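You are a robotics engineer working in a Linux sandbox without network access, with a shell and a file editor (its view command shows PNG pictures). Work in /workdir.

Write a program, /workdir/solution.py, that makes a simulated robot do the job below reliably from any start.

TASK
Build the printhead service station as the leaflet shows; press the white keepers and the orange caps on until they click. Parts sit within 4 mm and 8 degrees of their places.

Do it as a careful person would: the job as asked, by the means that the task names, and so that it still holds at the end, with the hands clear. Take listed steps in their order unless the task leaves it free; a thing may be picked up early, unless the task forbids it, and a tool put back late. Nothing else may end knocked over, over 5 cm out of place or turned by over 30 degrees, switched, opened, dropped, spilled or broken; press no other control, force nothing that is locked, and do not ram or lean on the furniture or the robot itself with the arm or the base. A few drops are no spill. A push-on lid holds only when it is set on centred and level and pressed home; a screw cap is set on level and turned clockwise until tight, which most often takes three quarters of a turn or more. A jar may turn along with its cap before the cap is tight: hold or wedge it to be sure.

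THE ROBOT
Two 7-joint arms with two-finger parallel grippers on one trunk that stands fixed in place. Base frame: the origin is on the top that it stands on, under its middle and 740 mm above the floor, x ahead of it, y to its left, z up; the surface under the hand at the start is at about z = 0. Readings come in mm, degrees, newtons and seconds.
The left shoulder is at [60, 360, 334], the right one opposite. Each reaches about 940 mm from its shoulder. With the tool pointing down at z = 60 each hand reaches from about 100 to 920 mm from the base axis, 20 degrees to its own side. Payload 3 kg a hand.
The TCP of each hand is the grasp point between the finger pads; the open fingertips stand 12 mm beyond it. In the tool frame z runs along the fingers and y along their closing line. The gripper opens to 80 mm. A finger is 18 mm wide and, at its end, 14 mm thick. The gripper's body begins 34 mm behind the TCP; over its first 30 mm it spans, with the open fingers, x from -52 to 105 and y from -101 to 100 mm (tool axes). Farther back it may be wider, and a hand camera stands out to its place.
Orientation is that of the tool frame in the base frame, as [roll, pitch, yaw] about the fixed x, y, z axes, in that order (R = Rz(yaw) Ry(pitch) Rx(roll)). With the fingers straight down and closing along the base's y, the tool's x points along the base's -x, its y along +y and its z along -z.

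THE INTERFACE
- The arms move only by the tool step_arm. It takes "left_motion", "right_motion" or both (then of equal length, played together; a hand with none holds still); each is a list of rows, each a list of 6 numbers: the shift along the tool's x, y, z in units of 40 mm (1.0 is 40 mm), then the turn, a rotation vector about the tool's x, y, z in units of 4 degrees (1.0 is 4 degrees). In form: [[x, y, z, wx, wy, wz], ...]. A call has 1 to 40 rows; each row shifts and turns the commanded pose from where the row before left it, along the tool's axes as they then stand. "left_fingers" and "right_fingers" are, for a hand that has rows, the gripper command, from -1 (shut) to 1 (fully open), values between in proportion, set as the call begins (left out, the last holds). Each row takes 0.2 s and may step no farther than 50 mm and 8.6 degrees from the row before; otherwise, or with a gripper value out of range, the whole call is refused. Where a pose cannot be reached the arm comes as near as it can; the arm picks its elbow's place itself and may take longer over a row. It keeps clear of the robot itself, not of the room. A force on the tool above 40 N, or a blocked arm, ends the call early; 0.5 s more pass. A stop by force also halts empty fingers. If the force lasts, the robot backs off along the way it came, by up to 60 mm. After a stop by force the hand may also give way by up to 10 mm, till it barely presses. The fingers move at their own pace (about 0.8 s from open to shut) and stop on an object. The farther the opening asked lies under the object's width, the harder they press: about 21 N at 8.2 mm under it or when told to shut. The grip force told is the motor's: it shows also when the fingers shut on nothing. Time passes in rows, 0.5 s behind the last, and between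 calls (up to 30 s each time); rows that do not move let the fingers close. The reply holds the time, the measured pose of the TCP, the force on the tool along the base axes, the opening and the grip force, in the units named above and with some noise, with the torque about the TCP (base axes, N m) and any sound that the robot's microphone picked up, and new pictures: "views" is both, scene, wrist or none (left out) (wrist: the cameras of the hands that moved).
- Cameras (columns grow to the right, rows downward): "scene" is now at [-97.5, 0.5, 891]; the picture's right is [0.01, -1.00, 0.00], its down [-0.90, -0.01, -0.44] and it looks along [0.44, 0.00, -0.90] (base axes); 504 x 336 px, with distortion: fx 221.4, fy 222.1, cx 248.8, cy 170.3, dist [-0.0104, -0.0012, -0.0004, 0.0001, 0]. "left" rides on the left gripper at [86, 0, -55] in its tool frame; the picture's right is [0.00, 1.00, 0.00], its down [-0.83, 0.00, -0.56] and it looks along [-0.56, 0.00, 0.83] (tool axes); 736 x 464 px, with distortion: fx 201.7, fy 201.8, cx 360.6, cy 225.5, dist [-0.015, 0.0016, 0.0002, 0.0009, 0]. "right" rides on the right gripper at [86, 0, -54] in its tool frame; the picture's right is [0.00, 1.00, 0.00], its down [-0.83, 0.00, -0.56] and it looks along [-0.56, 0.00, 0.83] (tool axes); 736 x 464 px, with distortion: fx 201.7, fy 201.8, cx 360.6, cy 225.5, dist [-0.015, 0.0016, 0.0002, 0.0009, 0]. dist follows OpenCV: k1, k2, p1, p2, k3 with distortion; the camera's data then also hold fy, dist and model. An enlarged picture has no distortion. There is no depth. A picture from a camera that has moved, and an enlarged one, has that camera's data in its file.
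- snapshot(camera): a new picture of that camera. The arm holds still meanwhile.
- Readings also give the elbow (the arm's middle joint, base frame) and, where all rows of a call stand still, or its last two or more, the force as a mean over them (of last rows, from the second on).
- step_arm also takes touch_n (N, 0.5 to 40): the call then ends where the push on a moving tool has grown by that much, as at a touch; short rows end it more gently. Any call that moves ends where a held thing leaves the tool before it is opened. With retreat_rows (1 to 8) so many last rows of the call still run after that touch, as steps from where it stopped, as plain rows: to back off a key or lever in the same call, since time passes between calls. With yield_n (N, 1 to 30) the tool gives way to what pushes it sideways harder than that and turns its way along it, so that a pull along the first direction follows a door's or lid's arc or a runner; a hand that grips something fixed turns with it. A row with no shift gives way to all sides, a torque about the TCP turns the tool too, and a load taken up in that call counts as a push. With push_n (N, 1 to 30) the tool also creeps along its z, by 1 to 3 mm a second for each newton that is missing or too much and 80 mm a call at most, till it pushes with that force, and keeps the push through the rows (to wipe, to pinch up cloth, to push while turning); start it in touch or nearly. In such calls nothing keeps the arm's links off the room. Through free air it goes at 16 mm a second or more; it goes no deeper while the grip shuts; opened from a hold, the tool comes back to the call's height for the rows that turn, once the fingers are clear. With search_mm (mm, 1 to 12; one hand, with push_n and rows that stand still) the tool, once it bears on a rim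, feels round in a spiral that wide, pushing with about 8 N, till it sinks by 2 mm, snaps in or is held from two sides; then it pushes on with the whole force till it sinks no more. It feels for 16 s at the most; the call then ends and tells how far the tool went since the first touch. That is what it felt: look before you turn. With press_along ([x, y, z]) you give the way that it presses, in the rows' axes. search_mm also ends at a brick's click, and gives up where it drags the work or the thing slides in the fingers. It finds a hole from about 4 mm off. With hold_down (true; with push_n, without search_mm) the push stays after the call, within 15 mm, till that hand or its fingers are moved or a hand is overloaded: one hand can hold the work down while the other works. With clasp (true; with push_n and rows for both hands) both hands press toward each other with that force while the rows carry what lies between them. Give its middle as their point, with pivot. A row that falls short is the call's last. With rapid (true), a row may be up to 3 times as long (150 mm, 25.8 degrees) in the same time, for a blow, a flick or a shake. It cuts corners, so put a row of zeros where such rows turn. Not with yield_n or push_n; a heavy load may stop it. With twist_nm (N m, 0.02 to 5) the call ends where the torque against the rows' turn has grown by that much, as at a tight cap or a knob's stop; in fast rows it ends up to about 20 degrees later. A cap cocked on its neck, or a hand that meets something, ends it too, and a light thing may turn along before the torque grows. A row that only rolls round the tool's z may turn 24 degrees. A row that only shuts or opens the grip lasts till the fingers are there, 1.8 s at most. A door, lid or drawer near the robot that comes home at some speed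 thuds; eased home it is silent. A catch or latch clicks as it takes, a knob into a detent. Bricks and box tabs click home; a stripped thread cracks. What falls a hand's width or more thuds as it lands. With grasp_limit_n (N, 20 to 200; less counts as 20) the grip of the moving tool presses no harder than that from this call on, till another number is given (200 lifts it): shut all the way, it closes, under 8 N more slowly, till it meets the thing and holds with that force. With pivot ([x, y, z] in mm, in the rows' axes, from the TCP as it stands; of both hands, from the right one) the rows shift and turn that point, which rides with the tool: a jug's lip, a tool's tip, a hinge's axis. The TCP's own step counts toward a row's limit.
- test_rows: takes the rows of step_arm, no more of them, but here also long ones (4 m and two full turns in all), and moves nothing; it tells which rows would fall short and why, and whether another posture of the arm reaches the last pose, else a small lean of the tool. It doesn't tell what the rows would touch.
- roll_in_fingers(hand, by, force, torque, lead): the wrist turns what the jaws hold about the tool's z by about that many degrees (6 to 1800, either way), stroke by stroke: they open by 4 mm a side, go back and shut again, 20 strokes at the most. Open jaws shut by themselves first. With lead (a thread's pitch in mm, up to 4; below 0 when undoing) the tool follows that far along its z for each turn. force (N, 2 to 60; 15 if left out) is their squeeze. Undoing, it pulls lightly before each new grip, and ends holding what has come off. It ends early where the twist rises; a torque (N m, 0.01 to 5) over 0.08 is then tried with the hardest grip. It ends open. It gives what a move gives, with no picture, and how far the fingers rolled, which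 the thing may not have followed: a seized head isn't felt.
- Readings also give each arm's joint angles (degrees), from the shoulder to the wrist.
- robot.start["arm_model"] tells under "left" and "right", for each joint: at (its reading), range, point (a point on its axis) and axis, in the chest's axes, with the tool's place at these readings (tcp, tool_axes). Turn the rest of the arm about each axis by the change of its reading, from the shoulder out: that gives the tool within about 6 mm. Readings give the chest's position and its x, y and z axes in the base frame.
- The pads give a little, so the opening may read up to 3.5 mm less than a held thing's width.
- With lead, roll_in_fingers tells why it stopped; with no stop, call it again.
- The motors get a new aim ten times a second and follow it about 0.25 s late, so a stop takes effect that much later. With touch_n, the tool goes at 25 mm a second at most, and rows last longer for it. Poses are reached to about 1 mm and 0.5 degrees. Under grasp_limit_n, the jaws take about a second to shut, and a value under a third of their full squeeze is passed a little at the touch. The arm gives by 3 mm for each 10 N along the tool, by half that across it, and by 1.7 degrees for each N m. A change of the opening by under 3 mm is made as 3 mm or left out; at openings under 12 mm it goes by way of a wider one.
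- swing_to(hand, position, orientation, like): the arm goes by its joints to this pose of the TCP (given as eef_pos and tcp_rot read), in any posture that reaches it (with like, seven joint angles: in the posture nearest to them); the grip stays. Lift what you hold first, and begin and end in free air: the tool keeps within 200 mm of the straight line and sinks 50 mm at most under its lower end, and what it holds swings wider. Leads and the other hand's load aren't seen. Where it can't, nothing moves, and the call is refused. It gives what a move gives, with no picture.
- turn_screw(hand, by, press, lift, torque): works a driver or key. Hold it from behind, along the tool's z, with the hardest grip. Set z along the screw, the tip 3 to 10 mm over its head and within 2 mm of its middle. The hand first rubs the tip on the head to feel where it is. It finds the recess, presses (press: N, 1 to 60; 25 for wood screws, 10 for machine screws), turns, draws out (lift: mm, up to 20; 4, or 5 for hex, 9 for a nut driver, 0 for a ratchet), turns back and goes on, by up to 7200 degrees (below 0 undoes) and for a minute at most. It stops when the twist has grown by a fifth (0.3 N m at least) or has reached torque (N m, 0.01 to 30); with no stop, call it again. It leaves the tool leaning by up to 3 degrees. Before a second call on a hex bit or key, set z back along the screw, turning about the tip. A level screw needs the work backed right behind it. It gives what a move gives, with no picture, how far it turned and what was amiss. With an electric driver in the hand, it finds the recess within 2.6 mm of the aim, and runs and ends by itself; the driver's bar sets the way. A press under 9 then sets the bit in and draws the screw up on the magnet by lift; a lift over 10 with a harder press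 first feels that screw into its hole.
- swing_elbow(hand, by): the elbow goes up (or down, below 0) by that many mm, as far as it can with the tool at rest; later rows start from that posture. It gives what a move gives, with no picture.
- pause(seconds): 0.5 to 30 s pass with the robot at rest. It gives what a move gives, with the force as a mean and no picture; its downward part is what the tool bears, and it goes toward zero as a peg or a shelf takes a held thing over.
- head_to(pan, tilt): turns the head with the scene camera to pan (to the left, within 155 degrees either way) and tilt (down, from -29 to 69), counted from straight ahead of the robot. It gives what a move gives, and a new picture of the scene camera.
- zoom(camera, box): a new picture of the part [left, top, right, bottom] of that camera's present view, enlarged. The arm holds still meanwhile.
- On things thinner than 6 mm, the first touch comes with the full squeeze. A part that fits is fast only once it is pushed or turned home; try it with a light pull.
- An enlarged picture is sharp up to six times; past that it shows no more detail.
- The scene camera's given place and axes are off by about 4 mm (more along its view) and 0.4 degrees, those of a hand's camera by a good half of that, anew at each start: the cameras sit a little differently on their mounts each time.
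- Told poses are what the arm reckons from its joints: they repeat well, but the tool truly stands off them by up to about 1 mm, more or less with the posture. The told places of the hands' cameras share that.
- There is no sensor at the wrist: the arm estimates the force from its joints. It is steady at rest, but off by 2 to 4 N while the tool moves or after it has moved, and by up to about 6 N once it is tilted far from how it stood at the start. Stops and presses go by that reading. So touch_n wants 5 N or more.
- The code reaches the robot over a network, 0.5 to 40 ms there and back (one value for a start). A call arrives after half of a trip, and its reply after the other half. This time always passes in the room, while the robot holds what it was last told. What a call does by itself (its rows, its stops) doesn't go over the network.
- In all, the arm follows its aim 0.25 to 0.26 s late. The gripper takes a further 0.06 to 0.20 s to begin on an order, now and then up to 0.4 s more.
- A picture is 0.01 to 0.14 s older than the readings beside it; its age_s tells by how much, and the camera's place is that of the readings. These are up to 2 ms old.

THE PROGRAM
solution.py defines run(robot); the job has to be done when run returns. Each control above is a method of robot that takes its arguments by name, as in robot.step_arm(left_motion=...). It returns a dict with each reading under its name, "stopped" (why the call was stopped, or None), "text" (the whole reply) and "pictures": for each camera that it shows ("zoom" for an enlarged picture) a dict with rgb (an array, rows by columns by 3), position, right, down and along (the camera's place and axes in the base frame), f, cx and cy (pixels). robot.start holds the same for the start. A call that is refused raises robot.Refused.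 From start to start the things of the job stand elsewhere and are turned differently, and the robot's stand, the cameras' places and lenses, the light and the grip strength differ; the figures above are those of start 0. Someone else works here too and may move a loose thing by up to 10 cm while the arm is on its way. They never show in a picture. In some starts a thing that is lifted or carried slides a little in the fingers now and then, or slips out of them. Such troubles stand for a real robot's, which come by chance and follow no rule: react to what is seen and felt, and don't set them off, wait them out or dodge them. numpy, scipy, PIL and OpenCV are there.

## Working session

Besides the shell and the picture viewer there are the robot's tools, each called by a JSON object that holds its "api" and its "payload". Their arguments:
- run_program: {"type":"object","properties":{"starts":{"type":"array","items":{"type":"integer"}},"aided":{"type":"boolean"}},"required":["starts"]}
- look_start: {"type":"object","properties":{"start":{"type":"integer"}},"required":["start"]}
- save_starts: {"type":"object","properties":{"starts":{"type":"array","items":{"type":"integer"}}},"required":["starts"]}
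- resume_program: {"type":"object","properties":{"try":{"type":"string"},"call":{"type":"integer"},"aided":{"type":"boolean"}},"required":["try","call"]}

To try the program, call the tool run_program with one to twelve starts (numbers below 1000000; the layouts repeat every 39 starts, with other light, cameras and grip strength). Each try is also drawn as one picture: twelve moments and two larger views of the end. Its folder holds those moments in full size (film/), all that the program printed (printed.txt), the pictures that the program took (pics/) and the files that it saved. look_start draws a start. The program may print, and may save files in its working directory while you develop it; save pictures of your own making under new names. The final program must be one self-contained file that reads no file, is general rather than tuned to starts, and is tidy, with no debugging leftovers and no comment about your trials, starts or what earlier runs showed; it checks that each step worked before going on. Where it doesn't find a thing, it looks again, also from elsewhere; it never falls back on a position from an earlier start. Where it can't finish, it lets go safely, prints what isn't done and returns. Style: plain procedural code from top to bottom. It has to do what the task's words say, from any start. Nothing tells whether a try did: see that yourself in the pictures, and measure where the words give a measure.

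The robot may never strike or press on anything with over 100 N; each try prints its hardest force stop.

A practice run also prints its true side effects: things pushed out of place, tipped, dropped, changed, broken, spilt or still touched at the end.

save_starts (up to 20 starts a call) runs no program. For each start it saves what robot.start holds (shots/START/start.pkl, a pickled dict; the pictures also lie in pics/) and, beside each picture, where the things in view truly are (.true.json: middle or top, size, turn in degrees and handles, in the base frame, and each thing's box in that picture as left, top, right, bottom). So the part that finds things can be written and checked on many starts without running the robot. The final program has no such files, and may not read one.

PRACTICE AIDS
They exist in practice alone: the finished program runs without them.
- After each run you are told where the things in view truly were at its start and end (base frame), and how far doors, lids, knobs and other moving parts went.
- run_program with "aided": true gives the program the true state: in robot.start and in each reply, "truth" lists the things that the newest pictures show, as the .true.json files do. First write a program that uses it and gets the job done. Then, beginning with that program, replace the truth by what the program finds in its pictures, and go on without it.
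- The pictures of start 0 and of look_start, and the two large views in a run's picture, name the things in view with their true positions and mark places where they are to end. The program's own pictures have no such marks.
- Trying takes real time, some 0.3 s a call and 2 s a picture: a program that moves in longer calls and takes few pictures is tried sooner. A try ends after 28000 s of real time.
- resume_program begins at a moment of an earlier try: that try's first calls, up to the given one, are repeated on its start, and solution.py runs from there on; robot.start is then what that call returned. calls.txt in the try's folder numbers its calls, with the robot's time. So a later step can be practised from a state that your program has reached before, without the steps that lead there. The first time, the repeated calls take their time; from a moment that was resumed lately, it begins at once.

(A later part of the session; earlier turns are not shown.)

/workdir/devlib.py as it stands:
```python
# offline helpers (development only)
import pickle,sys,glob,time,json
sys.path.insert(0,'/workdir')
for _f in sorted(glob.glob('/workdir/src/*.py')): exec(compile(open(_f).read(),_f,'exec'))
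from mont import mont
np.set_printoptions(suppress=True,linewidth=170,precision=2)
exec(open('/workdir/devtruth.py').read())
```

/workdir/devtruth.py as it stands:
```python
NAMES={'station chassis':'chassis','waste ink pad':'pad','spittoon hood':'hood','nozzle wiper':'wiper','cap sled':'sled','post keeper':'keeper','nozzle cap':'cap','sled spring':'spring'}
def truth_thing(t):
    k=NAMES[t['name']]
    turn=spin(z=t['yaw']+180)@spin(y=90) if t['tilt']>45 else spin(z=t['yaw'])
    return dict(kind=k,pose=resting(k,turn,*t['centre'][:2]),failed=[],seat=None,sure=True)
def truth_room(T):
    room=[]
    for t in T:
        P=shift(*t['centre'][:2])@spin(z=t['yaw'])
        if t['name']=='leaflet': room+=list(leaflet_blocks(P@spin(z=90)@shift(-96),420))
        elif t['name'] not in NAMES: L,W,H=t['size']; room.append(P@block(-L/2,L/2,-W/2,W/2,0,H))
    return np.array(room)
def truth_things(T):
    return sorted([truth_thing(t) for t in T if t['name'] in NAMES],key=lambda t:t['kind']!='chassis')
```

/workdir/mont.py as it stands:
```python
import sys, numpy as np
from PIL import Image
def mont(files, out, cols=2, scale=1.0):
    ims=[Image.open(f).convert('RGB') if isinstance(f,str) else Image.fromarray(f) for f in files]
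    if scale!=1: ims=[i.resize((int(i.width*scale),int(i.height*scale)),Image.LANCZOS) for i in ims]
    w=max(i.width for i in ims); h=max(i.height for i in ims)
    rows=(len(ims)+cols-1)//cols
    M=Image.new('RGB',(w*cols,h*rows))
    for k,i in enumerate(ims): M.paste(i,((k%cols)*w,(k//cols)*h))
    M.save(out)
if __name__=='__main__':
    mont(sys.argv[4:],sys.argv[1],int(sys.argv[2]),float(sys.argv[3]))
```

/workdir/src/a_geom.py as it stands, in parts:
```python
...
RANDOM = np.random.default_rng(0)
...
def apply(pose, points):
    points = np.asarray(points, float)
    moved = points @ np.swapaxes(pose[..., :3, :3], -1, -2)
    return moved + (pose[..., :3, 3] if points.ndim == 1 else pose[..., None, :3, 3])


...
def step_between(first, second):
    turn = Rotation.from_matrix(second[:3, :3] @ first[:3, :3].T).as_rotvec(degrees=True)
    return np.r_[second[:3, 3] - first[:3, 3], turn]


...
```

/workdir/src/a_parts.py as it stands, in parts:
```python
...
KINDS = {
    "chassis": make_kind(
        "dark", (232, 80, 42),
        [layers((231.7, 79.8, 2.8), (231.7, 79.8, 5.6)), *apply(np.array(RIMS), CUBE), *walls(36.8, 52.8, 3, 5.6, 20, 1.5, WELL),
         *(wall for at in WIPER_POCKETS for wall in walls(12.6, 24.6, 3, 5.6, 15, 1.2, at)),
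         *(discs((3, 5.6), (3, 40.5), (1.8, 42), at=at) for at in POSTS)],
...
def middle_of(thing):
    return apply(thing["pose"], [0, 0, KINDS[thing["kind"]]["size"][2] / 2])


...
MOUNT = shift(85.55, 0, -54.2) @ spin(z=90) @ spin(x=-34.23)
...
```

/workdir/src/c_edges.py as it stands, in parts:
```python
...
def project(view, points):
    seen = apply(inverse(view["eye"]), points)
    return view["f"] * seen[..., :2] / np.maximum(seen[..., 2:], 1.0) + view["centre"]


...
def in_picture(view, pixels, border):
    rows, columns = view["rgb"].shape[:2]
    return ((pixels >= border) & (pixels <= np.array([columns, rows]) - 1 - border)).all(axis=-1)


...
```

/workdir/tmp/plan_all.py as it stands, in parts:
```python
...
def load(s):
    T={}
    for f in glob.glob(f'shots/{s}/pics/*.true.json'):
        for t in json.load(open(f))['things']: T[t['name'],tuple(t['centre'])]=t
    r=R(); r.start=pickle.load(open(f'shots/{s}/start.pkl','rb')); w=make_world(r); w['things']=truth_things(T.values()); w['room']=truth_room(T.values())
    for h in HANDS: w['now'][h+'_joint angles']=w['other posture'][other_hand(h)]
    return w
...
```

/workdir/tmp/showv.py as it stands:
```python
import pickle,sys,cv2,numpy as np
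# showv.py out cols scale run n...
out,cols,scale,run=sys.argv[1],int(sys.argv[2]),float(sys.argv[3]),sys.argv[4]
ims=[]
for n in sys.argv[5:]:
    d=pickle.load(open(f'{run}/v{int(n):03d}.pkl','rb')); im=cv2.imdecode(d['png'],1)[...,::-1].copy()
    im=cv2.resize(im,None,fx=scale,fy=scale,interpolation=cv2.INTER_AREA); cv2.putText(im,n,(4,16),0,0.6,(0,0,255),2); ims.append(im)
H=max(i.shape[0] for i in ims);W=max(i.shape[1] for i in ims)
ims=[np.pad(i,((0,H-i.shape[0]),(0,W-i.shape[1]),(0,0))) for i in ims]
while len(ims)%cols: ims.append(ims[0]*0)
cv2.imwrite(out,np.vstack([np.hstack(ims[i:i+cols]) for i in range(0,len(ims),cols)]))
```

{"api": "run_program", "payload": {"starts": [0,1,3,4,7,10,16,18,21,23,25,9], "aided": true}}

```text
start 0: the program ran to its end; ended at 26 s after 23 calls; force stops 0; side effects: none; picture: runs/012_start0/film.png
truly, at the start (base frame, mm): station chassis middle [239.0, -8.0, 21.0], turned 101.0 degrees; waste ink pad middle [360.0, 235.0, 14.0], turned -148.0 degrees; spittoon hood middle [94.0, 150.0, 17.0], turned -91.0 degrees; nozzle wiper middle [288.0, 319.0, 16.0], turned -9.0 degrees; nozzle wiper middle [396.0, 95.0, 16.0], turned -56.0 degrees; cap sled middle [121.0, 42.0, 6.0], turned -107.0 degrees; post keeper middle [407.0, -31.0, 7.0], turned -72.0 degrees; post keeper middle [429.0, -156.0, 7.0], turned -101.0 degrees; nozzle cap middle [311.0, -208.0, 7.0], turned -105.0 degrees; nozzle cap middle [353.0, -88.0, 7.0], turned 136.0 degrees; nozzle cap middle [12.0, -200.0, 7.0], turned 22.0 degrees; nozzle cap middle [96.0, -164.0, 7.0], turned -77.0 degrees; pack of surface wipes middle [551.0, 345.0, 27.0], turned -83.0 degrees; leaflet middle [560.0, -75.0, 133.0], turned -90.0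 degrees
truly, at the end (base frame, mm): station chassis middle [239.0, -8.0, 21.0], turned 101.0 degrees; waste ink pad middle [360.0, 235.0, 14.0], turned -148.0 degrees; spittoon hood middle [94.0, 150.0, 17.0], turned -91.0 degrees; nozzle wiper middle [288.0, 319.0, 16.0], turned -9.0 degrees; nozzle wiper middle [396.0, 95.0, 16.0], turned -56.0 degrees; cap sled middle [121.0, 42.0, 6.0], turned -107.0 degrees; post keeper middle [407.0, -31.0, 7.0], turned -72.0 degrees; post keeper middle [429.0, -156.0, 7.0], turned -101.0 degrees; nozzle cap middle [311.0, -208.0, 7.0], turned -105.0 degrees; nozzle cap middle [353.0, -88.0, 7.0], turned 136.0 degrees; nozzle cap middle [12.0, -200.0, 7.0], turned 22.0 degrees; nozzle cap middle [96.0, -164.0, 7.0], turned -77.0 degrees; leaflet middle [560.0, -75.0, 133.0], turned -90.0 degrees; pack of surface wipes middle [551.0, 345.0, 27.0], turned -83.0 degrees

start 1: the program ran to its end; ended at 25 s after 24 calls; force stops 0; side effects: none; picture: runs/012_start1/film.png
truly, at the start (base frame, mm): station chassis middle [190.0, 44.0, 21.0], turned 88.0 degrees; waste ink pad middle [410.0, 293.0, 14.0], turned -33.0 degrees; spittoon hood middle [292.0, 493.0, 17.0], turned 147.0 degrees; nozzle wiper middle [304.0, 151.0, 16.0], turned 148.0 degrees; nozzle wiper middle [274.0, 260.0, 16.0], turned 113.0 degrees; sled spring middle [431.0, 197.0, 10.0], turned 17.0 degrees; cap sled middle [414.0, -171.0, 6.0], turned 158.0 degrees; post keeper middle [350.0, -21.0, 7.0], turned -82.0 degrees; post keeper middle [339.0, -315.0, 7.0], turned -30.0 degrees; nozzle cap middle [202.0, -199.0, 7.0], turned 84.0 degrees; nozzle cap middle [104.0, -69.0, 7.0], turned -3.0 degrees; nozzle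 cap middle [334.0, -77.0, 7.0], turned -26.0 degrees; nozzle cap middle [375.0, 30.0, 7.0], turned -85.0 degrees; leaflet middle [610.0, 125.0, 133.0], turned -90.0 degrees; pack of surface wipes middle [601.0, 545.0, 27.0], turned -83.0 degrees
truly, at the end (base frame, mm): station chassis middle [190.0, 44.0, 21.0], turned 88.0 degrees; waste ink pad middle [410.0, 293.0, 14.0], turned -33.0 degrees; spittoon hood middle [292.0, 493.0, 17.0], turned 147.0 degrees; nozzle wiper middle [304.0, 151.0, 16.0], turned 148.0 degrees; nozzle wiper middle [274.0, 260.0, 16.0], turned 113.0 degrees; sled spring middle [431.0, 197.0, 10.0], turned 17.0 degrees; cap sled middle [414.0, -171.0, 6.0], turned 158.0 degrees; post keeper middle [350.0, -21.0, 7.0], turned -82.0 degrees; post keeper middle [339.0, -315.0, 7.0], turned -30.0 degrees; nozzle cap middle [202.0, -199.0, 7.0], turned 84.0 degrees; nozzle cap middle [104.0, -69.0, 7.0], turned -3.0 degrees; nozzle cap middle [334.0, -77.0, 7.0], turned -26.0 degrees; nozzle cap middle [375.0, 30.0, 7.0], turned -85.0 degrees; leaflet middle [610.0, 125.0, 133.0], turned -90.0 degrees; sticky notes middle [601.0, -715.0, 5.0], turned -102.0 degrees

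start 3: the program ran to its end; ended at 26 s after 23 calls; force stops 0; side effects: none; picture: runs/012_start3/film.png
truly, at the start (base frame, mm): station chassis middle [241.0, -59.0, 21.0], turned 178.0 degrees; waste ink pad middle [373.0, 62.0, 14.0], turned -83.0 degrees; spittoon hood middle [298.0, 254.0, 17.0], turned 160.0 degrees; nozzle wiper middle [414.0, 383.0, 16.0], turned -75.0 degrees; nozzle wiper middle [341.0, 165.0, 16.0], turned -85.0 degrees; sled spring middle [451.0, 163.0, 10.0], turned 82.0 degrees; sled spring middle [272.0, 119.0, 10.0], turned 127.0 degrees; cap sled middle [153.0, -202.0, 6.0], turned 152.0 degrees; post keeper middle [232.0, 57.0, 7.0], turned 75.0 degrees; post keeper middle [193.0, -130.0, 7.0], turned -155.0 degrees; nozzle cap middle [255.0, -193.0, 7.0], turned -133.0 degrees; nozzle cap middle [216.0, 113.0, 7.0], turned -8.0 degrees; nozzle cap middle [282.0, -376.0, 7.0], turned -56.0 degrees; nozzle cap middle [461.0, -43.0, 7.0], turned -34.0 degrees; leaflet middle [610.0, 25.0, 133.0], turned -90.0 degrees; pack of surface wipes middle [601.0, 445.0, 27.0], turned -83.0 degrees
truly, at the end (base frame, mm): station chassis middle [241.0, -59.0, 21.0], turned 178.0 degrees; waste ink pad middle [373.0, 62.0, 14.0], turned -83.0 degrees; spittoon hood middle [298.0, 254.0, 17.0], turned 160.0 degrees; nozzle wiper middle [414.0, 383.0, 16.0], turned -75.0 degrees; nozzle wiper middle [341.0, 165.0, 16.0], turned -85.0 degrees; sled spring middle [451.0, 163.0, 10.0], turned 82.0 degrees; sled spring middle [272.0, 119.0, 10.0], turned 127.0 degrees; cap sled middle [153.0, -202.0, 6.0], turned 152.0 degrees; post keeper middle [232.0, 57.0, 7.0], turned 75.0 degrees; post keeper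 middle [193.0, -130.0, 7.0], turned -155.0 degrees; nozzle cap middle [255.0, -193.0, 7.0], turned -133.0 degrees; nozzle cap middle [216.0, 113.0, 7.0], turned -8.0 degrees; nozzle cap middle [282.0, -376.0, 7.0], turned -56.0 degrees; nozzle cap middle [461.0, -43.0, 7.0], turned -34.0 degrees; pack of surface wipes middle [601.0, 445.0, 27.0], turned -83.0 degrees; leaflet middle [610.0, 25.0, 133.0], turned -90.0 degrees

start 4: the program ran to its end; ended at 25 s after 23 calls; force stops 0; side effects: none; picture: runs/012_start4/film.png
truly, at the start (base frame, mm): station chassis middle [306.0, 180.0, 21.0], turned 90.0 degrees; waste ink pad middle [454.0, 203.0, 14.0], turned 34.0 degrees; spittoon hood middle [267.0, 406.0, 17.0], turned -47.0 degrees; nozzle wiper middle [166.0, 54.0, 16.0], turned 146.0 degrees; nozzle wiper middle [364.0, 395.0, 16.0], turned 111.0 degrees; sled spring middle [247.0, 10.0, 10.0], turned -26.0 degrees; sled spring middle [454.0, 56.0, 10.0], turned -21.0 degrees; cap sled middle [292.0, -91.0, 6.0], turned 99.0 degrees; post keeper middle [454.0, -108.0, 7.0], turned -151.0 degrees; post keeper middle [222.0, -112.0, 7.0], turned 139.0 degrees; nozzle cap middle [351.0, -255.0, 7.0], turned 22.0 degrees; nozzle cap middle [358.0, -164.0, 7.0], turned 170.0 degrees; nozzle cap middle [271.0, -202.0, 7.0], turned 14.0 degrees; nozzle cap middle [426.0, -280.0, 7.0], turned -151.0 degrees; pack of surface wipes middle [601.0, 495.0, 27.0], turned -83.0 degrees; leaflet middle [608.0, 62.0, 133.0], turned -91.0 degrees
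truly, at the end (base frame, mm): station chassis middle [306.0, 180.0, 21.0], turned 90.0 degrees; waste ink pad middle [454.0, 203.0, 14.0], turned 34.0 degrees; spittoon hood middle [267.0, 406.0, 17.0], turned -47.0 degrees; nozzle wiper middle [364.0, 395.0, 16.0], turned 111.0 degrees; sled spring middle [247.0, 10.0, 10.0], turned -26.0 degrees; sled spring middle [454.0, 56.0, 10.0], turned -21.0 degrees; cap sled middle [292.0, -91.0, 6.0], turned 99.0 degrees; post keeper middle [454.0, -108.0, 7.0], turned -151.0 degrees; post keeper middle [222.0, -112.0, 7.0], turned 139.0 degrees; nozzle cap middle [351.0, -255.0, 7.0], turned 22.0 degrees; nozzle cap middle [358.0, -164.0, 7.0], turned 170.0 degrees; nozzle cap middle [271.0, -202.0, 7.0], turned 14.0 degrees; nozzle cap middle [426.0, -280.0, 7.0], turned -151.0 degrees; leaflet middle [608.0, 62.0, 133.0], turned -91.0 degrees; sticky notes middle [601.0, -765.0, 5.0], turned -102.0 degrees

start 7: the program ran to its end; ended at 26 s after 24 calls; force stops 0; side effects: none; picture: runs/012_start7/film.png
truly, at the start (base frame, mm): station chassis middle [184.0, -63.0, 21.0], turned -164.0 degrees; waste ink pad middle [168.0, 73.0, 14.0], turned -80.0 degrees; spittoon hood middle [381.0, -20.0, 17.0], turned 2.0 degrees; nozzle wiper middle [182.0, 222.0, 16.0], turned -77.0 degrees; nozzle wiper middle [474.0, -6.0, 16.0], turned -107.0 degrees; sled spring middle [331.0, -211.0, 10.0], turned 127.0 degrees; sled spring middle [185.0, 176.0, 10.0], turned 104.0 degrees; cap sled middle [341.0, 123.0, 6.0], turned -78.0 degrees; post keeper middle [454.0, -76.0, 7.0], turned -54.0 degrees; post keeper middle [331.0, -96.0, 7.0], turned 94.0 degrees; nozzle cap middle [160.0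, -257.0, 7.0], turned 77.0 degrees; nozzle cap middle [278.0, -229.0, 7.0], turned 112.0 degrees; nozzle cap middle [279.0, -178.0, 7.0], turned -52.0 degrees; leaflet middle [610.0, -125.0, 133.0], turned -90.0 degrees; pack of surface wipes middle [601.0, 295.0, 27.0], turned -83.0 degrees
truly, at the end (base frame, mm): station chassis middle [184.0, -63.0, 21.0], turned -164.0 degrees; waste ink pad middle [168.0, 73.0, 14.0], turned -80.0 degrees; spittoon hood middle [381.0, -20.0, 17.0], turned 2.0 degrees; nozzle wiper middle [182.0, 222.0, 16.0], turned -77.0 degrees; nozzle wiper middle [474.0, -6.0, 16.0], turned -107.0 degrees; sled spring middle [331.0, -211.0, 10.0], turned 127.0 degrees; sled spring middle [185.0, 176.0, 10.0], turned 104.0 degrees; cap sled middle [341.0, 123.0, 6.0], turned -78.0 degrees; post keeper middle [454.0, -76.0, 7.0], turned -54.0 degrees; post keeper middle [331.0, -96.0, 7.0], turned 94.0 degrees; nozzle cap middle [160.0, -257.0, 7.0], turned 77.0 degrees; nozzle cap middle [278.0, -229.0, 7.0], turned 112.0 degrees; nozzle cap middle [279.0, -178.0, 7.0], turned -52.0 degrees; nozzle cap middle [252.0, -480.0, 7.0], turned -135.0 degrees; pack of surface wipes middle [601.0, 295.0, 27.0], turned -83.0 degrees; leaflet middle [610.0, -125.0, 133.0], turned -90.0 degrees

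start 10: the program ran to its end; ended at 25 s after 23 calls; force stops 0; side effects: none; picture: runs/012_start10/film.png
truly, at the start (base frame, mm): station chassis middle [160.0, 39.0, 21.0], turned 68.0 degrees; waste ink pad middle [305.0, 275.0, 14.0], turned -83.0 degrees; spittoon hood middle [375.0, 202.0, 17.0], turned -96.0 degrees; nozzle wiper middle [307.0, 196.0, 16.0], turned 39.0 degrees; nozzle wiper middle [392.0, 274.0, 16.0], turned 114.0 degrees; sled spring middle [374.0, 60.0, 10.0], turned -1.0 degrees; sled spring middle [398.0, 348.0, 10.0], turned 168.0 degrees; cap sled middle [379.0, -79.0, 6.0], turned 23.0 degrees; post keeper middle [375.0, 0.0, 7.0], turned -153.0 degrees; post keeper middle [450.0, 26.0, 7.0], turned 82.0 degrees; nozzle cap middle [289.0, 37.0, 7.0], turned -8.0 degrees; nozzle cap middle [331.0, 52.0, 7.0], turned 152.0 degrees; nozzle cap middle [405.0, -301.0, 7.0], turned 62.0 degrees; nozzle cap middle [292.0, -185.0, 7.0], turned 81.0 degrees; leaflet middle [594.0, -35.0, 133.0], turned -93.0 degrees; pack of surface wipes middle [601.0, 445.0, 27.0], turned -83.0 degrees
truly, at the end (base frame, mm): station chassis middle [160.0, 39.0, 21.0], turned 68.0 degrees; waste ink pad middle [305.0, 275.0, 14.0], turned -83.0 degrees; spittoon hood middle [375.0, 202.0, 17.0], turned -96.0 degrees; nozzle wiper middle [307.0, 196.0, 16.0], turned 39.0 degrees; nozzle wiper middle [392.0, 274.0, 16.0], turned 114.0 degrees; sled spring middle [374.0, 60.0, 10.0], turned -1.0 degrees; sled spring middle [398.0, 348.0, 10.0], turned 168.0 degrees; cap sled middle [379.0, -79.0, 6.0], turned 23.0 degrees; post keeper middle [375.0, 0.0, 7.0], turned -153.0 degrees; post keeper middle [450.0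, 26.0, 7.0], turned 82.0 degrees; nozzle cap middle [289.0, 37.0, 7.0], turned -8.0 degrees; nozzle cap middle [331.0, 52.0, 7.0], turned 152.0 degrees; nozzle cap middle [405.0, -301.0, 7.0], turned 62.0 degrees; nozzle cap middle [292.0, -185.0, 7.0], turned 81.0 degrees; leaflet middle [594.0, -35.0, 133.0], turned -93.0 degrees

start 16: the program ran to its end; ended at 28 s after 24 calls; force stops 0; side effects: none; picture: runs/012_start16/film.png
truly, at the start (base frame, mm): station chassis middle [271.0, 28.0, 21.0], turned -90.0 degrees; waste ink pad middle [359.0, 147.0, 14.0], turned -21.0 degrees; spittoon hood middle [208.0, 380.0, 17.0], turned -129.0 degrees; nozzle wiper middle [370.0, 246.0, 16.0], turned -7.0 degrees; nozzle wiper middle [347.0, -51.0, 16.0], turned -15.0 degrees; sled spring middle [262.0, 304.0, 10.0], turned 91.0 degrees; sled spring middle [379.0, -24.0, 10.0], turned 100.0 degrees; cap sled middle [165.0, -149.0, 6.0], turned 113.0 degrees; post keeper middle [129.0, 27.0, 7.0], turned -53.0 degrees; post keeper middle [332.0, -258.0, 7.0], turned -135.0 degrees; nozzle cap middle [80.0, -218.0, 7.0], turned -133.0 degrees; nozzle cap middle [414.0, -117.0, 7.0], turned -29.0 degrees; nozzle cap middle [179.0, 5.0, 7.0], turned 165.0 degrees; nozzle cap middle [36.0, -178.0, 7.0], turned 21.0 degrees; leaflet middle [553.0, 13.0, 133.0], turned -89.0 degrees; pack of surface wipes middle [551.0, 445.0, 27.0], turned -83.0 degrees
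truly, at the end (base frame, mm): station chassis middle [271.0, 28.0, 21.0], turned -90.0 degrees; waste ink pad middle [359.0, 147.0, 14.0], turned -21.0 degrees; spittoon hood middle [208.0, 380.0, 17.0], turned -129.0 degrees; nozzle wiper middle [370.0, 246.0, 16.0], turned -7.0 degrees; nozzle wiper middle [347.0, -51.0, 16.0], turned -15.0 degrees; sled spring middle [262.0, 304.0, 10.0], turned 91.0 degrees; sled spring middle [379.0, -24.0, 10.0], turned 100.0 degrees; cap sled middle [165.0, -149.0, 6.0], turned 113.0 degrees; post keeper middle [129.0, 27.0, 7.0], turned -53.0 degrees; post keeper middle [332.0, -258.0, 7.0], turned -135.0 degrees; nozzle cap middle [80.0, -218.0, 7.0], turned -133.0 degrees; nozzle cap middle [414.0, -117.0, 7.0], turned -29.0 degrees; nozzle cap middle [179.0, 5.0, 7.0], turned 165.0 degrees; nozzle cap middle [36.0, -178.0, 7.0], turned 21.0 degrees; leaflet middle [553.0, 13.0, 133.0], turned -89.0 degrees; pack of surface wipes middle [551.0, 445.0, 27.0], turned -83.0 degrees

start 18: the program ran to its end; ended at 26 s after 24 calls; force stops 0; side effects: none; picture: runs/012_start18/film.png
truly, at the start (base frame, mm): station chassis middle [144.0, 80.0, 21.0], turned 96.0 degrees; waste ink pad middle [447.0, 287.0, 14.0], turned 91.0 degrees; spittoon hood middle [252.0, 421.0, 17.0], turned -177.0 degrees; nozzle wiper middle [329.0, 311.0, 16.0], turned -72.0 degrees; nozzle wiper middle [365.0, 86.0, 16.0], turned -174.0 degrees; sled spring middle [446.0, -49.0, 10.0], turned -147.0 degrees; cap sled middle [349.0, -239.0, 6.0], turned 92.0 degrees; post keeper middle [394.0, 174.0, 7.0], turned -115.0 degrees; post keeper middle [181.0, -110.0, 7.0], turned -137.0 degrees; nozzle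 cap middle [358.0, 22.0, 7.0], turned -58.0 degrees; nozzle cap middle [333.0, -80.0, 7.0], turned 22.0 degrees; nozzle cap middle [158.0, -210.0, 7.0], turned -147.0 degrees; nozzle cap middle [415.0, -243.0, 7.0], turned -126.0 degrees; leaflet middle [610.0, 75.0, 133.0], turned -90.0 degrees; pack of surface wipes middle [601.0, 495.0, 27.0], turned -83.0 degrees
truly, at the end (base frame, mm): station chassis middle [144.0, 80.0, 21.0], turned 96.0 degrees; waste ink pad middle [447.0, 287.0, 14.0], turned 91.0 degrees; spittoon hood middle [252.0, 421.0, 17.0], turned -177.0 degrees; nozzle wiper middle [365.0, 86.0, 16.0], turned -174.0 degrees; sled spring middle [446.0, -49.0, 10.0], turned -147.0 degrees; cap sled middle [349.0, -239.0, 6.0], turned 92.0 degrees; post keeper middle [181.0, -110.0, 7.0], turned -137.0 degrees; nozzle cap middle [158.0, -210.0, 7.0], turned -147.0 degrees; nozzle cap middle [415.0, -243.0, 7.0], turned -126.0 degrees; leaflet middle [610.0, 75.0, 133.0], turned -90.0 degrees; sticky notes middle [601.0, -765.0, 5.0], turned -102.0 degrees

start 21: the program ran to its end; ended at 26 s after 23 calls; force stops 0; side effects: none; picture: runs/012_start21/film.png
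truly, at the start (base frame, mm): station chassis middle [147.0, 167.0, 21.0], turned 164.0 degrees; waste ink pad middle [210.0, 418.0, 14.0], turned 22.0 degrees; spittoon hood middle [358.0, 346.0, 17.0], turned -161.0 degrees; nozzle wiper middle [305.0, 202.0, 16.0], turned -64.0 degrees; nozzle wiper middle [194.0, 285.0, 16.0], turned -85.0 degrees; sled spring middle [302.0, -82.0, 10.0], turned 130.0 degrees; sled spring middle [392.0, 171.0, 10.0], turned -39.0 degrees; cap sled middle [294.0, -179.0, 6.0], turned 108.0 degrees; post keeper middle [231.0, -32.0, 7.0], turned 160.0 degrees; post keeper middle [183.0, 64.0, 7.0], turned -42.0 degrees; nozzle cap middle [327.0, -337.0, 7.0], turned 155.0 degrees; nozzle cap middle [146.0, -147.0, 7.0], turned -65.0 degrees; nozzle cap middle [400.0, -285.0, 7.0], turned -68.0 degrees; nozzle cap middle [257.0, 44.0, 7.0], turned -162.0 degrees; leaflet middle [546.0, 32.0, 133.0], turned -88.0 degrees; pack of surface wipes middle [551.0, 445.0, 27.0], turned -83.0 degrees
truly, at the end (base frame, mm): station chassis middle [147.0, 167.0, 21.0], turned 164.0 degrees; waste ink pad middle [210.0, 418.0, 14.0], turned 22.0 degrees; spittoon hood middle [358.0, 346.0, 17.0], turned -161.0 degrees; nozzle wiper middle [305.0, 202.0, 16.0], turned -64.0 degrees; nozzle wiper middle [194.0, 285.0, 16.0], turned -85.0 degrees; sled spring middle [302.0, -82.0, 10.0], turned 130.0 degrees; sled spring middle [392.0, 171.0, 10.0], turned -39.0 degrees; cap sled middle [294.0, -179.0, 6.0], turned 108.0 degrees; post keeper middle [231.0, -32.0, 7.0], turned 160.0 degrees; post keeper middle [183.0, 64.0, 7.0], turned -42.0 degrees; nozzle cap middle [327.0, -337.0, 7.0], turned 155.0 degrees; nozzle cap middle [146.0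, -147.0, 7.0], turned -65.0 degrees; nozzle cap middle [400.0, -285.0, 7.0], turned -68.0 degrees; nozzle cap middle [257.0, 44.0, 7.0], turned -162.0 degrees; leaflet middle [546.0, 32.0, 133.0], turned -88.0 degrees; pack of surface wipes middle [551.0, 445.0, 27.0], turned -83.0 degrees

start 23: the program ran to its end; ended at 27 s after 24 calls; force stops 0; side effects: none; picture: runs/012_start23/film.png
truly, at the start (base frame, mm): station chassis middle [253.0, -275.0, 21.0], turned -21.0 degrees; waste ink pad middle [321.0, 58.0, 14.0], turned -23.0 degrees; spittoon hood middle [112.0, -17.0, 17.0], turned 71.0 degrees; nozzle wiper middle [330.0, 172.0, 16.0], turned 122.0 degrees; nozzle wiper middle [528.0, 200.0, 16.0], turned 126.0 degrees; sled spring middle [449.0, 229.0, 10.0], turned 114.0 degrees; sled spring middle [242.0, -87.0, 10.0], turned 128.0 degrees; cap sled middle [390.0, -86.0, 6.0], turned -1.0 degrees; post keeper middle [427.0, -301.0, 7.0], turned -140.0 degrees; post keeper middle [276.0, -143.0, 7.0], turned 160.0 degrees; nozzle cap middle [406.0, -454.0, 7.0], turned 106.0 degrees; nozzle cap middle [212.0, -32.0, 7.0], turned 73.0 degrees; nozzle cap middle [265.0, -386.0, 7.0], turned -74.0 degrees; leaflet middle [581.0, -84.0, 133.0], turned -93.0 degrees
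truly, at the end (base frame, mm): station chassis middle [253.0, -275.0, 21.0], turned -21.0 degrees; spittoon hood middle [112.0, -17.0, 17.0], turned 71.0 degrees; nozzle wiper middle [330.0, 172.0, 16.0], turned 122.0 degrees; nozzle wiper middle [528.0, 200.0, 16.0], turned 126.0 degrees; sled spring middle [449.0, 229.0, 10.0], turned 114.0 degrees; sled spring middle [242.0, -87.0, 10.0], turned 128.0 degrees; cap sled middle [390.0, -86.0, 6.0], turned -1.0 degrees; post keeper middle [427.0, -301.0, 7.0], turned -140.0 degrees; nozzle cap middle [406.0, -454.0, 7.0], turned 106.0 degrees; nozzle cap middle [212.0, -32.0, 7.0], turned 73.0 degrees; nozzle cap middle [265.0, -386.0, 7.0], turned -74.0 degrees; leaflet middle [581.0, -84.0, 133.0], turned -93.0 degrees

start 25: the program ran to its end; ended at 24 s after 23 calls; force stops 0; side effects: none; picture: runs/012_start25/film.png
truly, at the start (base frame, mm): station chassis middle [256.0, 173.0, 21.0], turned -36.0 degrees; waste ink pad middle [364.0, -77.0, 14.0], turned 162.0 degrees; spittoon hood middle [293.0, 444.0, 17.0], turned -94.0 degrees; nozzle wiper middle [354.0, 27.0, 16.0], turned 177.0 degrees; nozzle wiper middle [275.0, -55.0, 16.0], turned 133.0 degrees; sled spring middle [474.0, -108.0, 10.0], turned -172.0 degrees; sled spring middle [465.0, 127.0, 10.0], turned -24.0 degrees; cap sled middle [452.0, -207.0, 6.0], turned -112.0 degrees; post keeper middle [457.0, -13.0, 7.0], turned -141.0 degrees; post keeper middle [366.0, -152.0, 7.0], turned -124.0 degrees; nozzle cap middle [474.0, -69.0, 7.0], turned -148.0 degrees; nozzle cap middle [150.0, 10.0, 7.0], turned -78.0 degrees; nozzle cap middle [422.0, 118.0, 7.0], turned 143.0 degrees; nozzle cap middle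 [217.0, -139.0, 7.0], turned 108.0 degrees; leaflet middle [610.0, 75.0, 133.0], turned -90.0 degrees; pack of surface wipes middle [601.0, 495.0, 27.0], turned -83.0 degrees
truly, at the end (base frame, mm): station chassis middle [256.0, 173.0, 21.0], turned -36.0 degrees; waste ink pad middle [364.0, -77.0, 14.0], turned 162.0 degrees; spittoon hood middle [293.0, 444.0, 17.0], turned -94.0 degrees; nozzle wiper middle [354.0, 27.0, 16.0], turned 177.0 degrees; nozzle wiper middle [275.0, -55.0, 16.0], turned 133.0 degrees; sled spring middle [474.0, -108.0, 10.0], turned -172.0 degrees; sled spring middle [465.0, 127.0, 10.0], turned -24.0 degrees; cap sled middle [452.0, -207.0, 6.0], turned -112.0 degrees; post keeper middle [457.0, -13.0, 7.0], turned -141.0 degrees; post keeper middle [366.0, -152.0, 7.0], turned -124.0 degrees; nozzle cap middle [474.0, -69.0, 7.0], turned -148.0 degrees; nozzle cap middle [150.0, 10.0, 7.0], turned -78.0 degrees; nozzle cap middle [422.0, 118.0, 7.0], turned 143.0 degrees; nozzle cap middle [217.0, -139.0, 7.0], turned 108.0 degrees; pack of surface wipes middle [601.0, 495.0, 27.0], turned -83.0 degrees; leaflet middle [610.0, 75.0, 133.0], turned -90.0 degrees

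start 9: the program ran to its end; ended at 25 s after 23 calls; force stops 0; side effects: none; picture: runs/012_start9/film.png
truly, at the start (base frame, mm): station chassis middle [256.0, -54.0, 21.0], turned 16.0 degrees; waste ink pad middle [454.0, 198.0, 14.0], turned 37.0 degrees; spittoon hood middle [101.0, 87.0, 17.0], turned 178.0 degrees; nozzle wiper middle [214.0, 51.0, 16.0], turned 132.0 degrees; nozzle wiper middle [239.0, 312.0, 16.0], turned -44.0 degrees; sled spring middle [230.0, -241.0, 10.0], turned 139.0 degrees; cap sled middle [417.0, 32.0, 6.0], turned -87.0 degrees; post keeper middle [411.0, -155.0, 7.0], turned 153.0 degrees; post keeper middle [459.0, -351.0, 7.0], turned 123.0 degrees; nozzle cap middle [123.0, -199.0, 7.0], turned 54.0 degrees; nozzle cap middle [362.0, -282.0, 7.0], turned -31.0 degrees; nozzle cap middle [307.0, -181.0, 7.0], turned -26.0 degrees; nozzle cap middle [216.0, -319.0, 7.0], turned -1.0 degrees; leaflet middle [604.0, 1.0, 133.0], turned -92.0 degrees
truly, at the end (base frame, mm): station chassis middle [256.0, -54.0, 21.0], turned 16.0 degrees; waste ink pad middle [454.0, 198.0, 14.0], turned 37.0 degrees; spittoon hood middle [101.0, 87.0, 17.0], turned 178.0 degrees; nozzle wiper middle [214.0, 51.0, 16.0], turned 132.0 degrees; nozzle wiper middle [239.0, 312.0, 16.0], turned -44.0 degrees; sled spring middle [230.0, -241.0, 10.0], turned 139.0 degrees; cap sled middle [417.0, 32.0, 6.0], turned -87.0 degrees; post keeper middle [411.0, -155.0, 7.0], turned 153.0 degrees; post keeper middle [459.0, -351.0, 7.0], turned 123.0 degrees; nozzle cap middle [123.0, -199.0, 7.0], turned 54.0 degrees; nozzle cap middle [362.0, -282.0, 7.0], turned -31.0 degrees; nozzle cap middle [307.0, -181.0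, 7.0], turned -26.0 degrees; nozzle cap middle [216.0, -319.0, 7.0], turned -1.0 degrees; leaflet middle [604.0, 1.0, 133.0], turned -92.0 degrees; pack of surface wipes middle [601.0, 395.0, 27.0], turned -83.0 degrees
```

```bash
cd /workdir; cat >> devlib.py <<'EOF'
def load_view(path):
    d=pickle.load(open(path,'rb')); d['rgb']=cv2.imdecode(d.pop('png'),1)
    d['tone']=cv2.GaussianBlur(np.sqrt(d['rgb'].astype(np.float32)+4),(0,0),0.9); return d
def load_survey(run):
    V=[load_view(f'{run}/v{n:03d}.pkl') for n in range(1,9)]
    T=pickle.load(open(f'{run}/truth.pkl','rb')); return V,T
def save(path,rgb): cv2.imwrite(path,np.ascontiguousarray(rgb[...,::-1]))
def tile(ims,cols):
    H=max(i.shape[0] for i in ims);W=max(i.shape[1] for i in ims)
    ims=[np.pad(i,((0,H-i.shape[0]),(0,W-i.shape[1]),(0,0))) for i in ims]
    while len(ims)%cols: ims.append(ims[0]*0)
    return np.vstack([np.hstack(ims[i:i+cols]) for i in range(0,len(ims),cols)])
EOF
cat > tmp/crops.py <<'EOF'
exec(open('/workdir/devlib.py').read())
rows=[]
for run in sorted(glob.glob('runs/012_*')):
    V,T=load_survey(run); things=truth_things(T); row=[]
    for kind in ('pad','hood','keeper','keeper','spring','spring','wiper','wiper','cap','cap'):
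        ts=[t for t in things if t['kind']==kind]
        if not ts: row.append(np.zeros((120,120,3),np.uint8)); continue
        t=ts[0]; things=[x for x in things if x is not t]
        vs=[v for v in V if in_picture(v,project(v,middle_of(t)),45)]
        v=vs[len(row)%len(vs)]; c=project(v,middle_of(t)).astype(int); h=45 if kind in('pad','hood') else 22
        row.append(cv2.resize(v['rgb'][c[1]-h:c[1]+h,c[0]-h:c[0]+h],(120,120),interpolation=cv2.INTER_CUBIC))
    rows.append(np.hstack(row)); print(run,len(truth_things(T)),{h:step_between(MOUNT,m) for h,m in pickle.load(open(run+'/mount.pkl','rb')).items()})
save('tmp/m.png',np.vstack(rows[:9]))
EOF
python3 tmp/crops.py
```

```text
runs/012_start0 14 {'left': array([-0.73,  0.02,  0.67,  0.21,  0.08,  0.02]), 'right': array([-2.43, -0.04, -0.54, -0.07, -0.12, -0.09])}
runs/012_start1 14 {'left': array([-0.81,  0.58,  0.03, -0.15,  0.04,  0.05]), 'right': array([ 1.05,  0.33,  0.83, -0.09,  0.05, -0.09])}
runs/012_start10 14 {'left': array([ 1.04,  0.01,  1.46, -0.06, -0.19,  0.15]), 'right': array([ 0.64, -0.13,  1.2 ,  0.02,  0.2 , -0.  ])}
runs/012_start16 14 {'left': array([ 0.45,  0.67, -2.1 ,  0.02, -0.02, -0.03]), 'right': array([ 0.95, -0.9 , -0.02, -0.14,  0.13,  0.  ])}
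runs/012_start18 14 {'left': array([ 0.11, -0.31, -3.14,  0.12, -0.07, -0.09]), 'right': array([-0.52, -0.6 , -0.07, -0.15,  0.01,  0.04])}
runs/012_start21 14 {'left': array([ 2.4 , -1.29,  5.63, -0.01,  0.14,  0.02]), 'right': array([ 0.7 ,  0.16,  1.35, -0.01, -0.04, -0.06])}Traceback (most recent call last):
  File "/workdir/tmp/crops.py", line 10, in <module>
    v=vs[len(row)%len(vs)]; c=project(v,middle_of(t)).astype(int); h=45 if kind in('pad','hood') else 22
         ~~~~~~~~^~~~~~~~
ZeroDivisionError: integer modulo by zero
```

View /workdir/tmp/m.png

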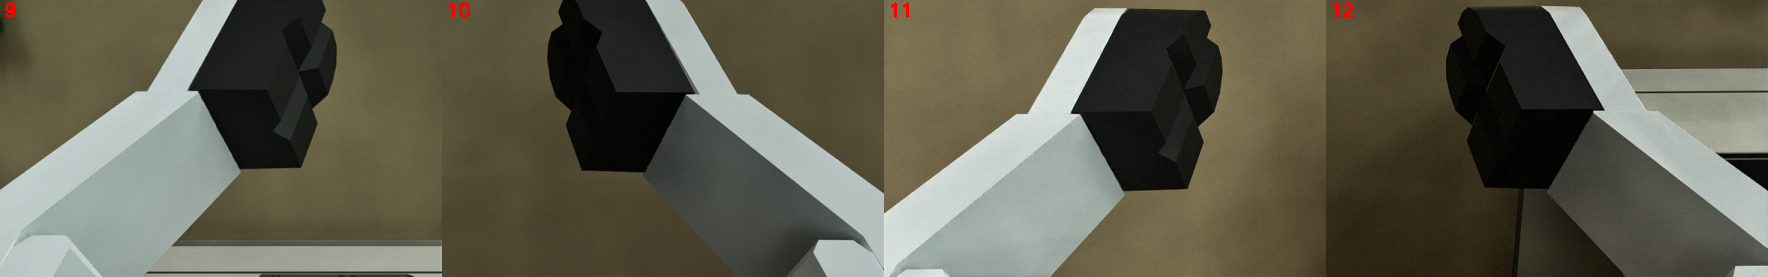

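```bash
cd /workdir; sed -i 's/in_picture(v,project(v,middle_of(t)),45)\]/in_picture(v,project(v,middle_of(t)),45 if kind in ("pad","hood") else 23)]/; s/^    rows.append(np.hstack(row)); print.*/    rows.append(np.hstack(row))/; s/rows\[:9\]/rows[:10]/' tmp/crops.py; python3 tmp/crops.py
```

```text
(no output)
```

View /workdir/tmp/m.png

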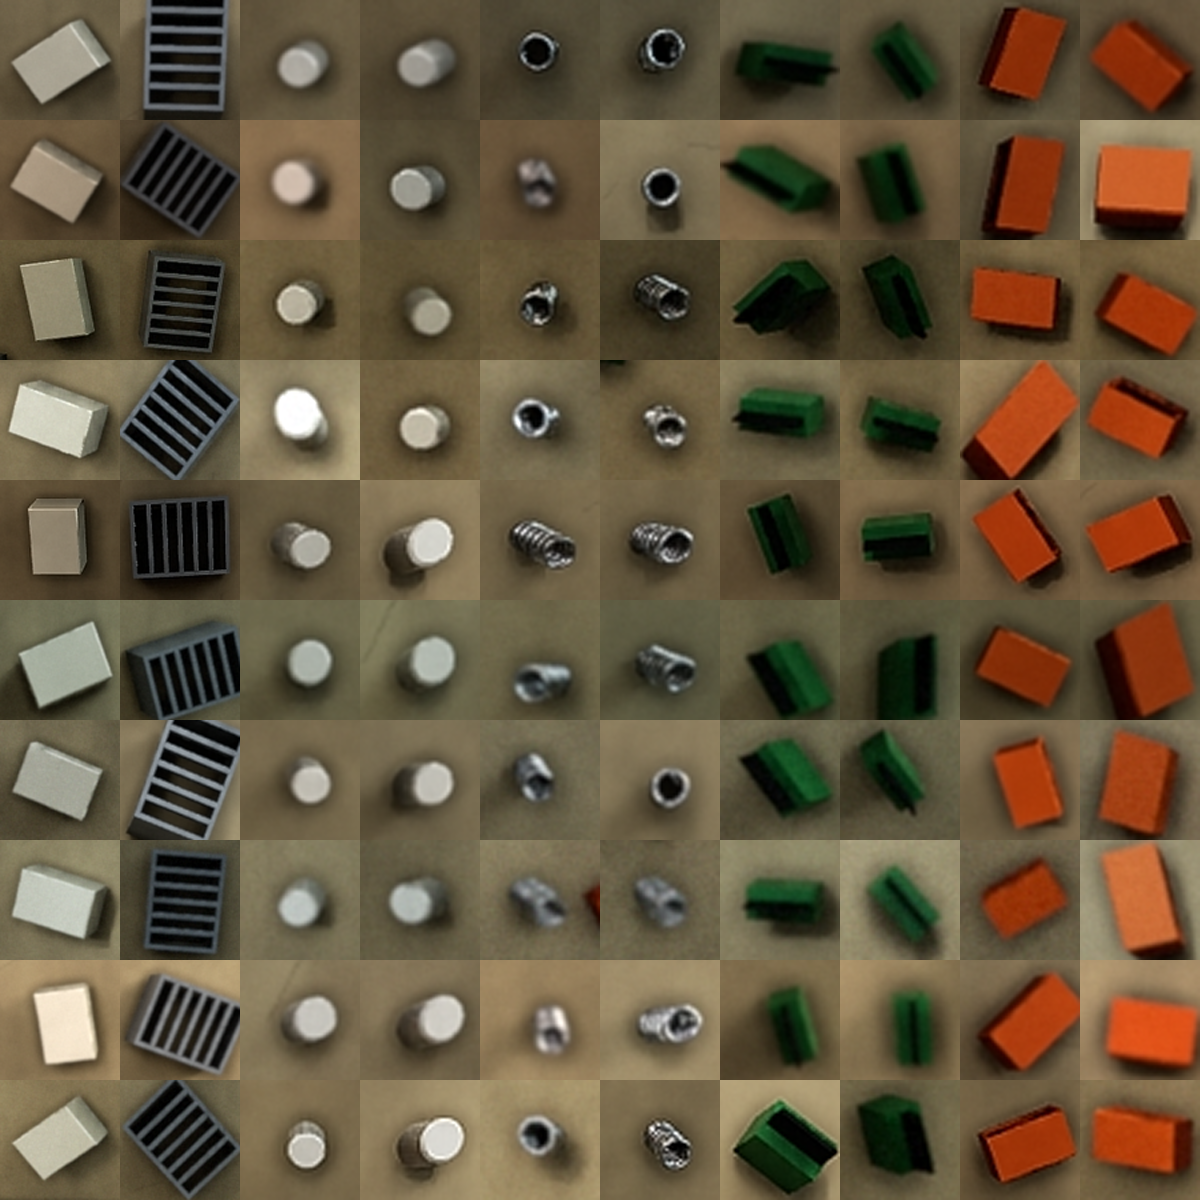

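```bash
cd /workdir; cat > tmp/stats.py <<'EOF'
exec(open('/workdir/devlib.py').read())
def sil(view,solids):
    m=np.zeros(view['rgb'].shape[:2],np.uint8)
    for s in solids: cv2.fillConvexPoly(m,cv2.convexHull(np.clip(project(view,s),-3000,3000).astype(np.int32)),1)
    return m
import collections
S=collections.defaultdict(list); canv=np.zeros((500,700,3),np.uint8)
col=dict(bench=(120,120,120),pad=(255,255,0),keeper=(255,255,255),hood=(0,255,255),spring=(255,0,255),wiper=(0,255,0),cap=(255,100,0),sled=(0,0,255),chassis=(255,0,0))
canv2=canv.copy()
for run in sorted(glob.glob('runs/012_*')):
    V,T=load_survey(run); things=truth_things(T)
    for v in V:
        lg=np.log(cv2.GaussianBlur(v['rgb'].astype(np.float32),(0,0),1.0)+10)
        zone=sil(v,[[(x,y,0) for x in(150,440) for y in (-430,560)]])>0
        f=np.dstack([lg[...,0]-lg[...,1],lg[...,2]-(lg[...,1]+lg[...,0])/2,lg.mean(2)])
        b=np.median(f[zone],axis=0); f=f-b
        allm=np.zeros_like(zone)
        for t in things:
            m=sil(v,[apply(t['pose'],s) for s in KINDS[t['kind']]['shape']['solids']])
            allm|=cv2.dilate(m,np.ones((11,11)))>0
            m=cv2.erode(m,np.ones((5,5)))>0
            if m.sum()>20 and in_picture(v,project(v,middle_of(t)),10): x=f[m]; S[t['kind']].append(x[RANDOM.integers(len(x),size=40)])
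        x=f[zone&~allm]; S['bench'].append(x[RANDOM.integers(len(x),size=1500)])
for k in col:
    x=np.concatenate(S[k]); print('%8s'%k,*[np.percentile(x[:,i],[0.1,1,10,50,90,99,99.9]) for i in range(3)])
    for p in x[:40000 if k=='bench' else 2500]:
        canv[int(np.clip(330-p[1]*250,0,499)),int(np.clip(300+p[0]*250,0,699))]=col[k]
        canv2[int(np.clip(330-p[1]*250,0,499)),int(np.clip(480+p[2]*200,0,699))]=col[k]
save('tmp/m.png',np.hstack([canv,canv2]))
EOF
python3 tmp/stats.py
```

```text
   bench [-0.45 -0.04 -0.02  0.    0.02  0.04  0.07] [-0.12 -0.07 -0.03 -0.    0.03  0.07  0.3 ] [-1.09 -0.66 -0.19  0.03  0.23  0.38  0.58]
     pad [-0.15 -0.11 -0.1  -0.08 -0.06 -0.01  0.04] [-0.17  0.01  0.14  0.22  0.24  0.26  0.26] [-1.18 -0.58  0.11  0.56  0.69  0.74  0.75]
  keeper [-0.15 -0.14 -0.11 -0.09 -0.04  0.01  0.05] [-0.06 -0.01  0.12  0.27  0.31  0.33  0.34] [-0.91 -0.67 -0.08  0.58  0.76  0.84  0.85]
    hood [-0.24 -0.21 -0.18 -0.15 -0.09 -0.01  0.  ] [-0.02  0.02  0.23  0.37  0.41  0.44  0.46] [-2.28 -2.16 -1.8  -0.58 -0.02  0.3   0.34]
  spring [-0.19 -0.17 -0.13 -0.1  -0.03  0.02  0.04] [-0.1  -0.03  0.13  0.29  0.35  0.4   0.43] [-2.11 -1.92 -1.09 -0.18  0.28  0.49  0.6 ]
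   wiper [-1.42 -1.36 -1.13 -0.76 -0.26 -0.    0.04] [-0.24 -0.2  -0.08  0.08  0.21  0.36  0.42] [-2.43 -2.26 -1.93 -1.36 -0.65 -0.16  0.02]
     cap [0.03 0.15 0.57 0.83 0.94 1.12 1.24] [-1.53 -1.48 -1.4  -1.12 -0.61 -0.11 -0.02] [-1.96 -1.55 -0.81 -0.5  -0.13  0.2   0.33]
    sled [-1.14 -1.07 -0.95 -0.73 -0.4  -0.11 -0.01] [0.06 0.41 0.98 1.39 1.55 1.64 1.68] [-1.86 -1.71 -1.38 -0.9  -0.35  0.06  0.2 ]
 chassis [-0.22 -0.2  -0.16 -0.12 -0.08 -0.02  0.01] [0.01 0.11 0.31 0.37 0.42 0.46 0.47] [-2.3  -2.21 -1.88 -1.02 -0.46 -0.14  0.13]
```

View /workdir/tmp/m.png

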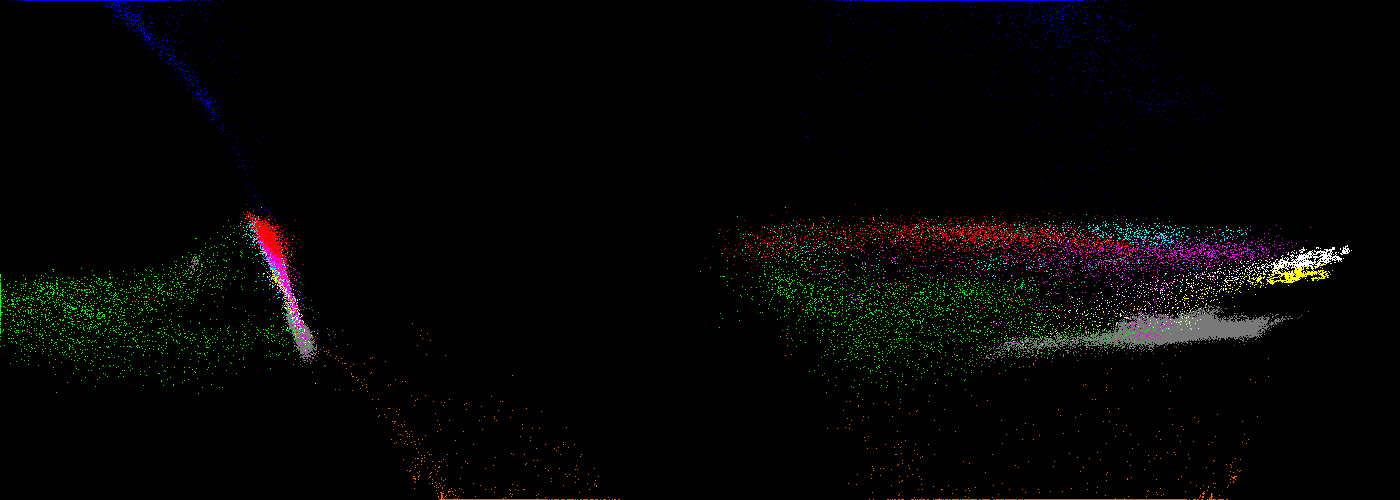

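```bash
cd /workdir; grep -A12 "PLAN" runs/011_start13/log.txt | grep -E "PLAN|view" | tr -d '\n' | sed 's/  */ /g'; echo; python3 tmp/showv.py tmp/m.png 4 0.6 runs/011_start13 13 14 16 17 19 20 25 26 31 32 34 35 40 43 44 46 47 48 49 52
```

```text
 PLAN pad ('right', True) view 13 view 14 PLAN hood ('right', True) view 16 view 17 PLAN spring ('right', True) view 19 view 20 PLAN spring ('right', True) view 22 PLAN wiper ('right', True) view 25 PLAN wiper ('right', True) view 28 view 29 PLAN sled ('left', True) view 31 PLAN keeper ('left', True) view 34 view 35 PLAN keeper ('left', True) view 37 view 38 PLAN cap ('left', False) view 40 view 41 PLAN cap ('left', False) view 43 PLAN cap ('left', True) view 46 view 47 PLAN cap ('left', False) view 49 view 50 PLAN cap ('right', False) view 52
```

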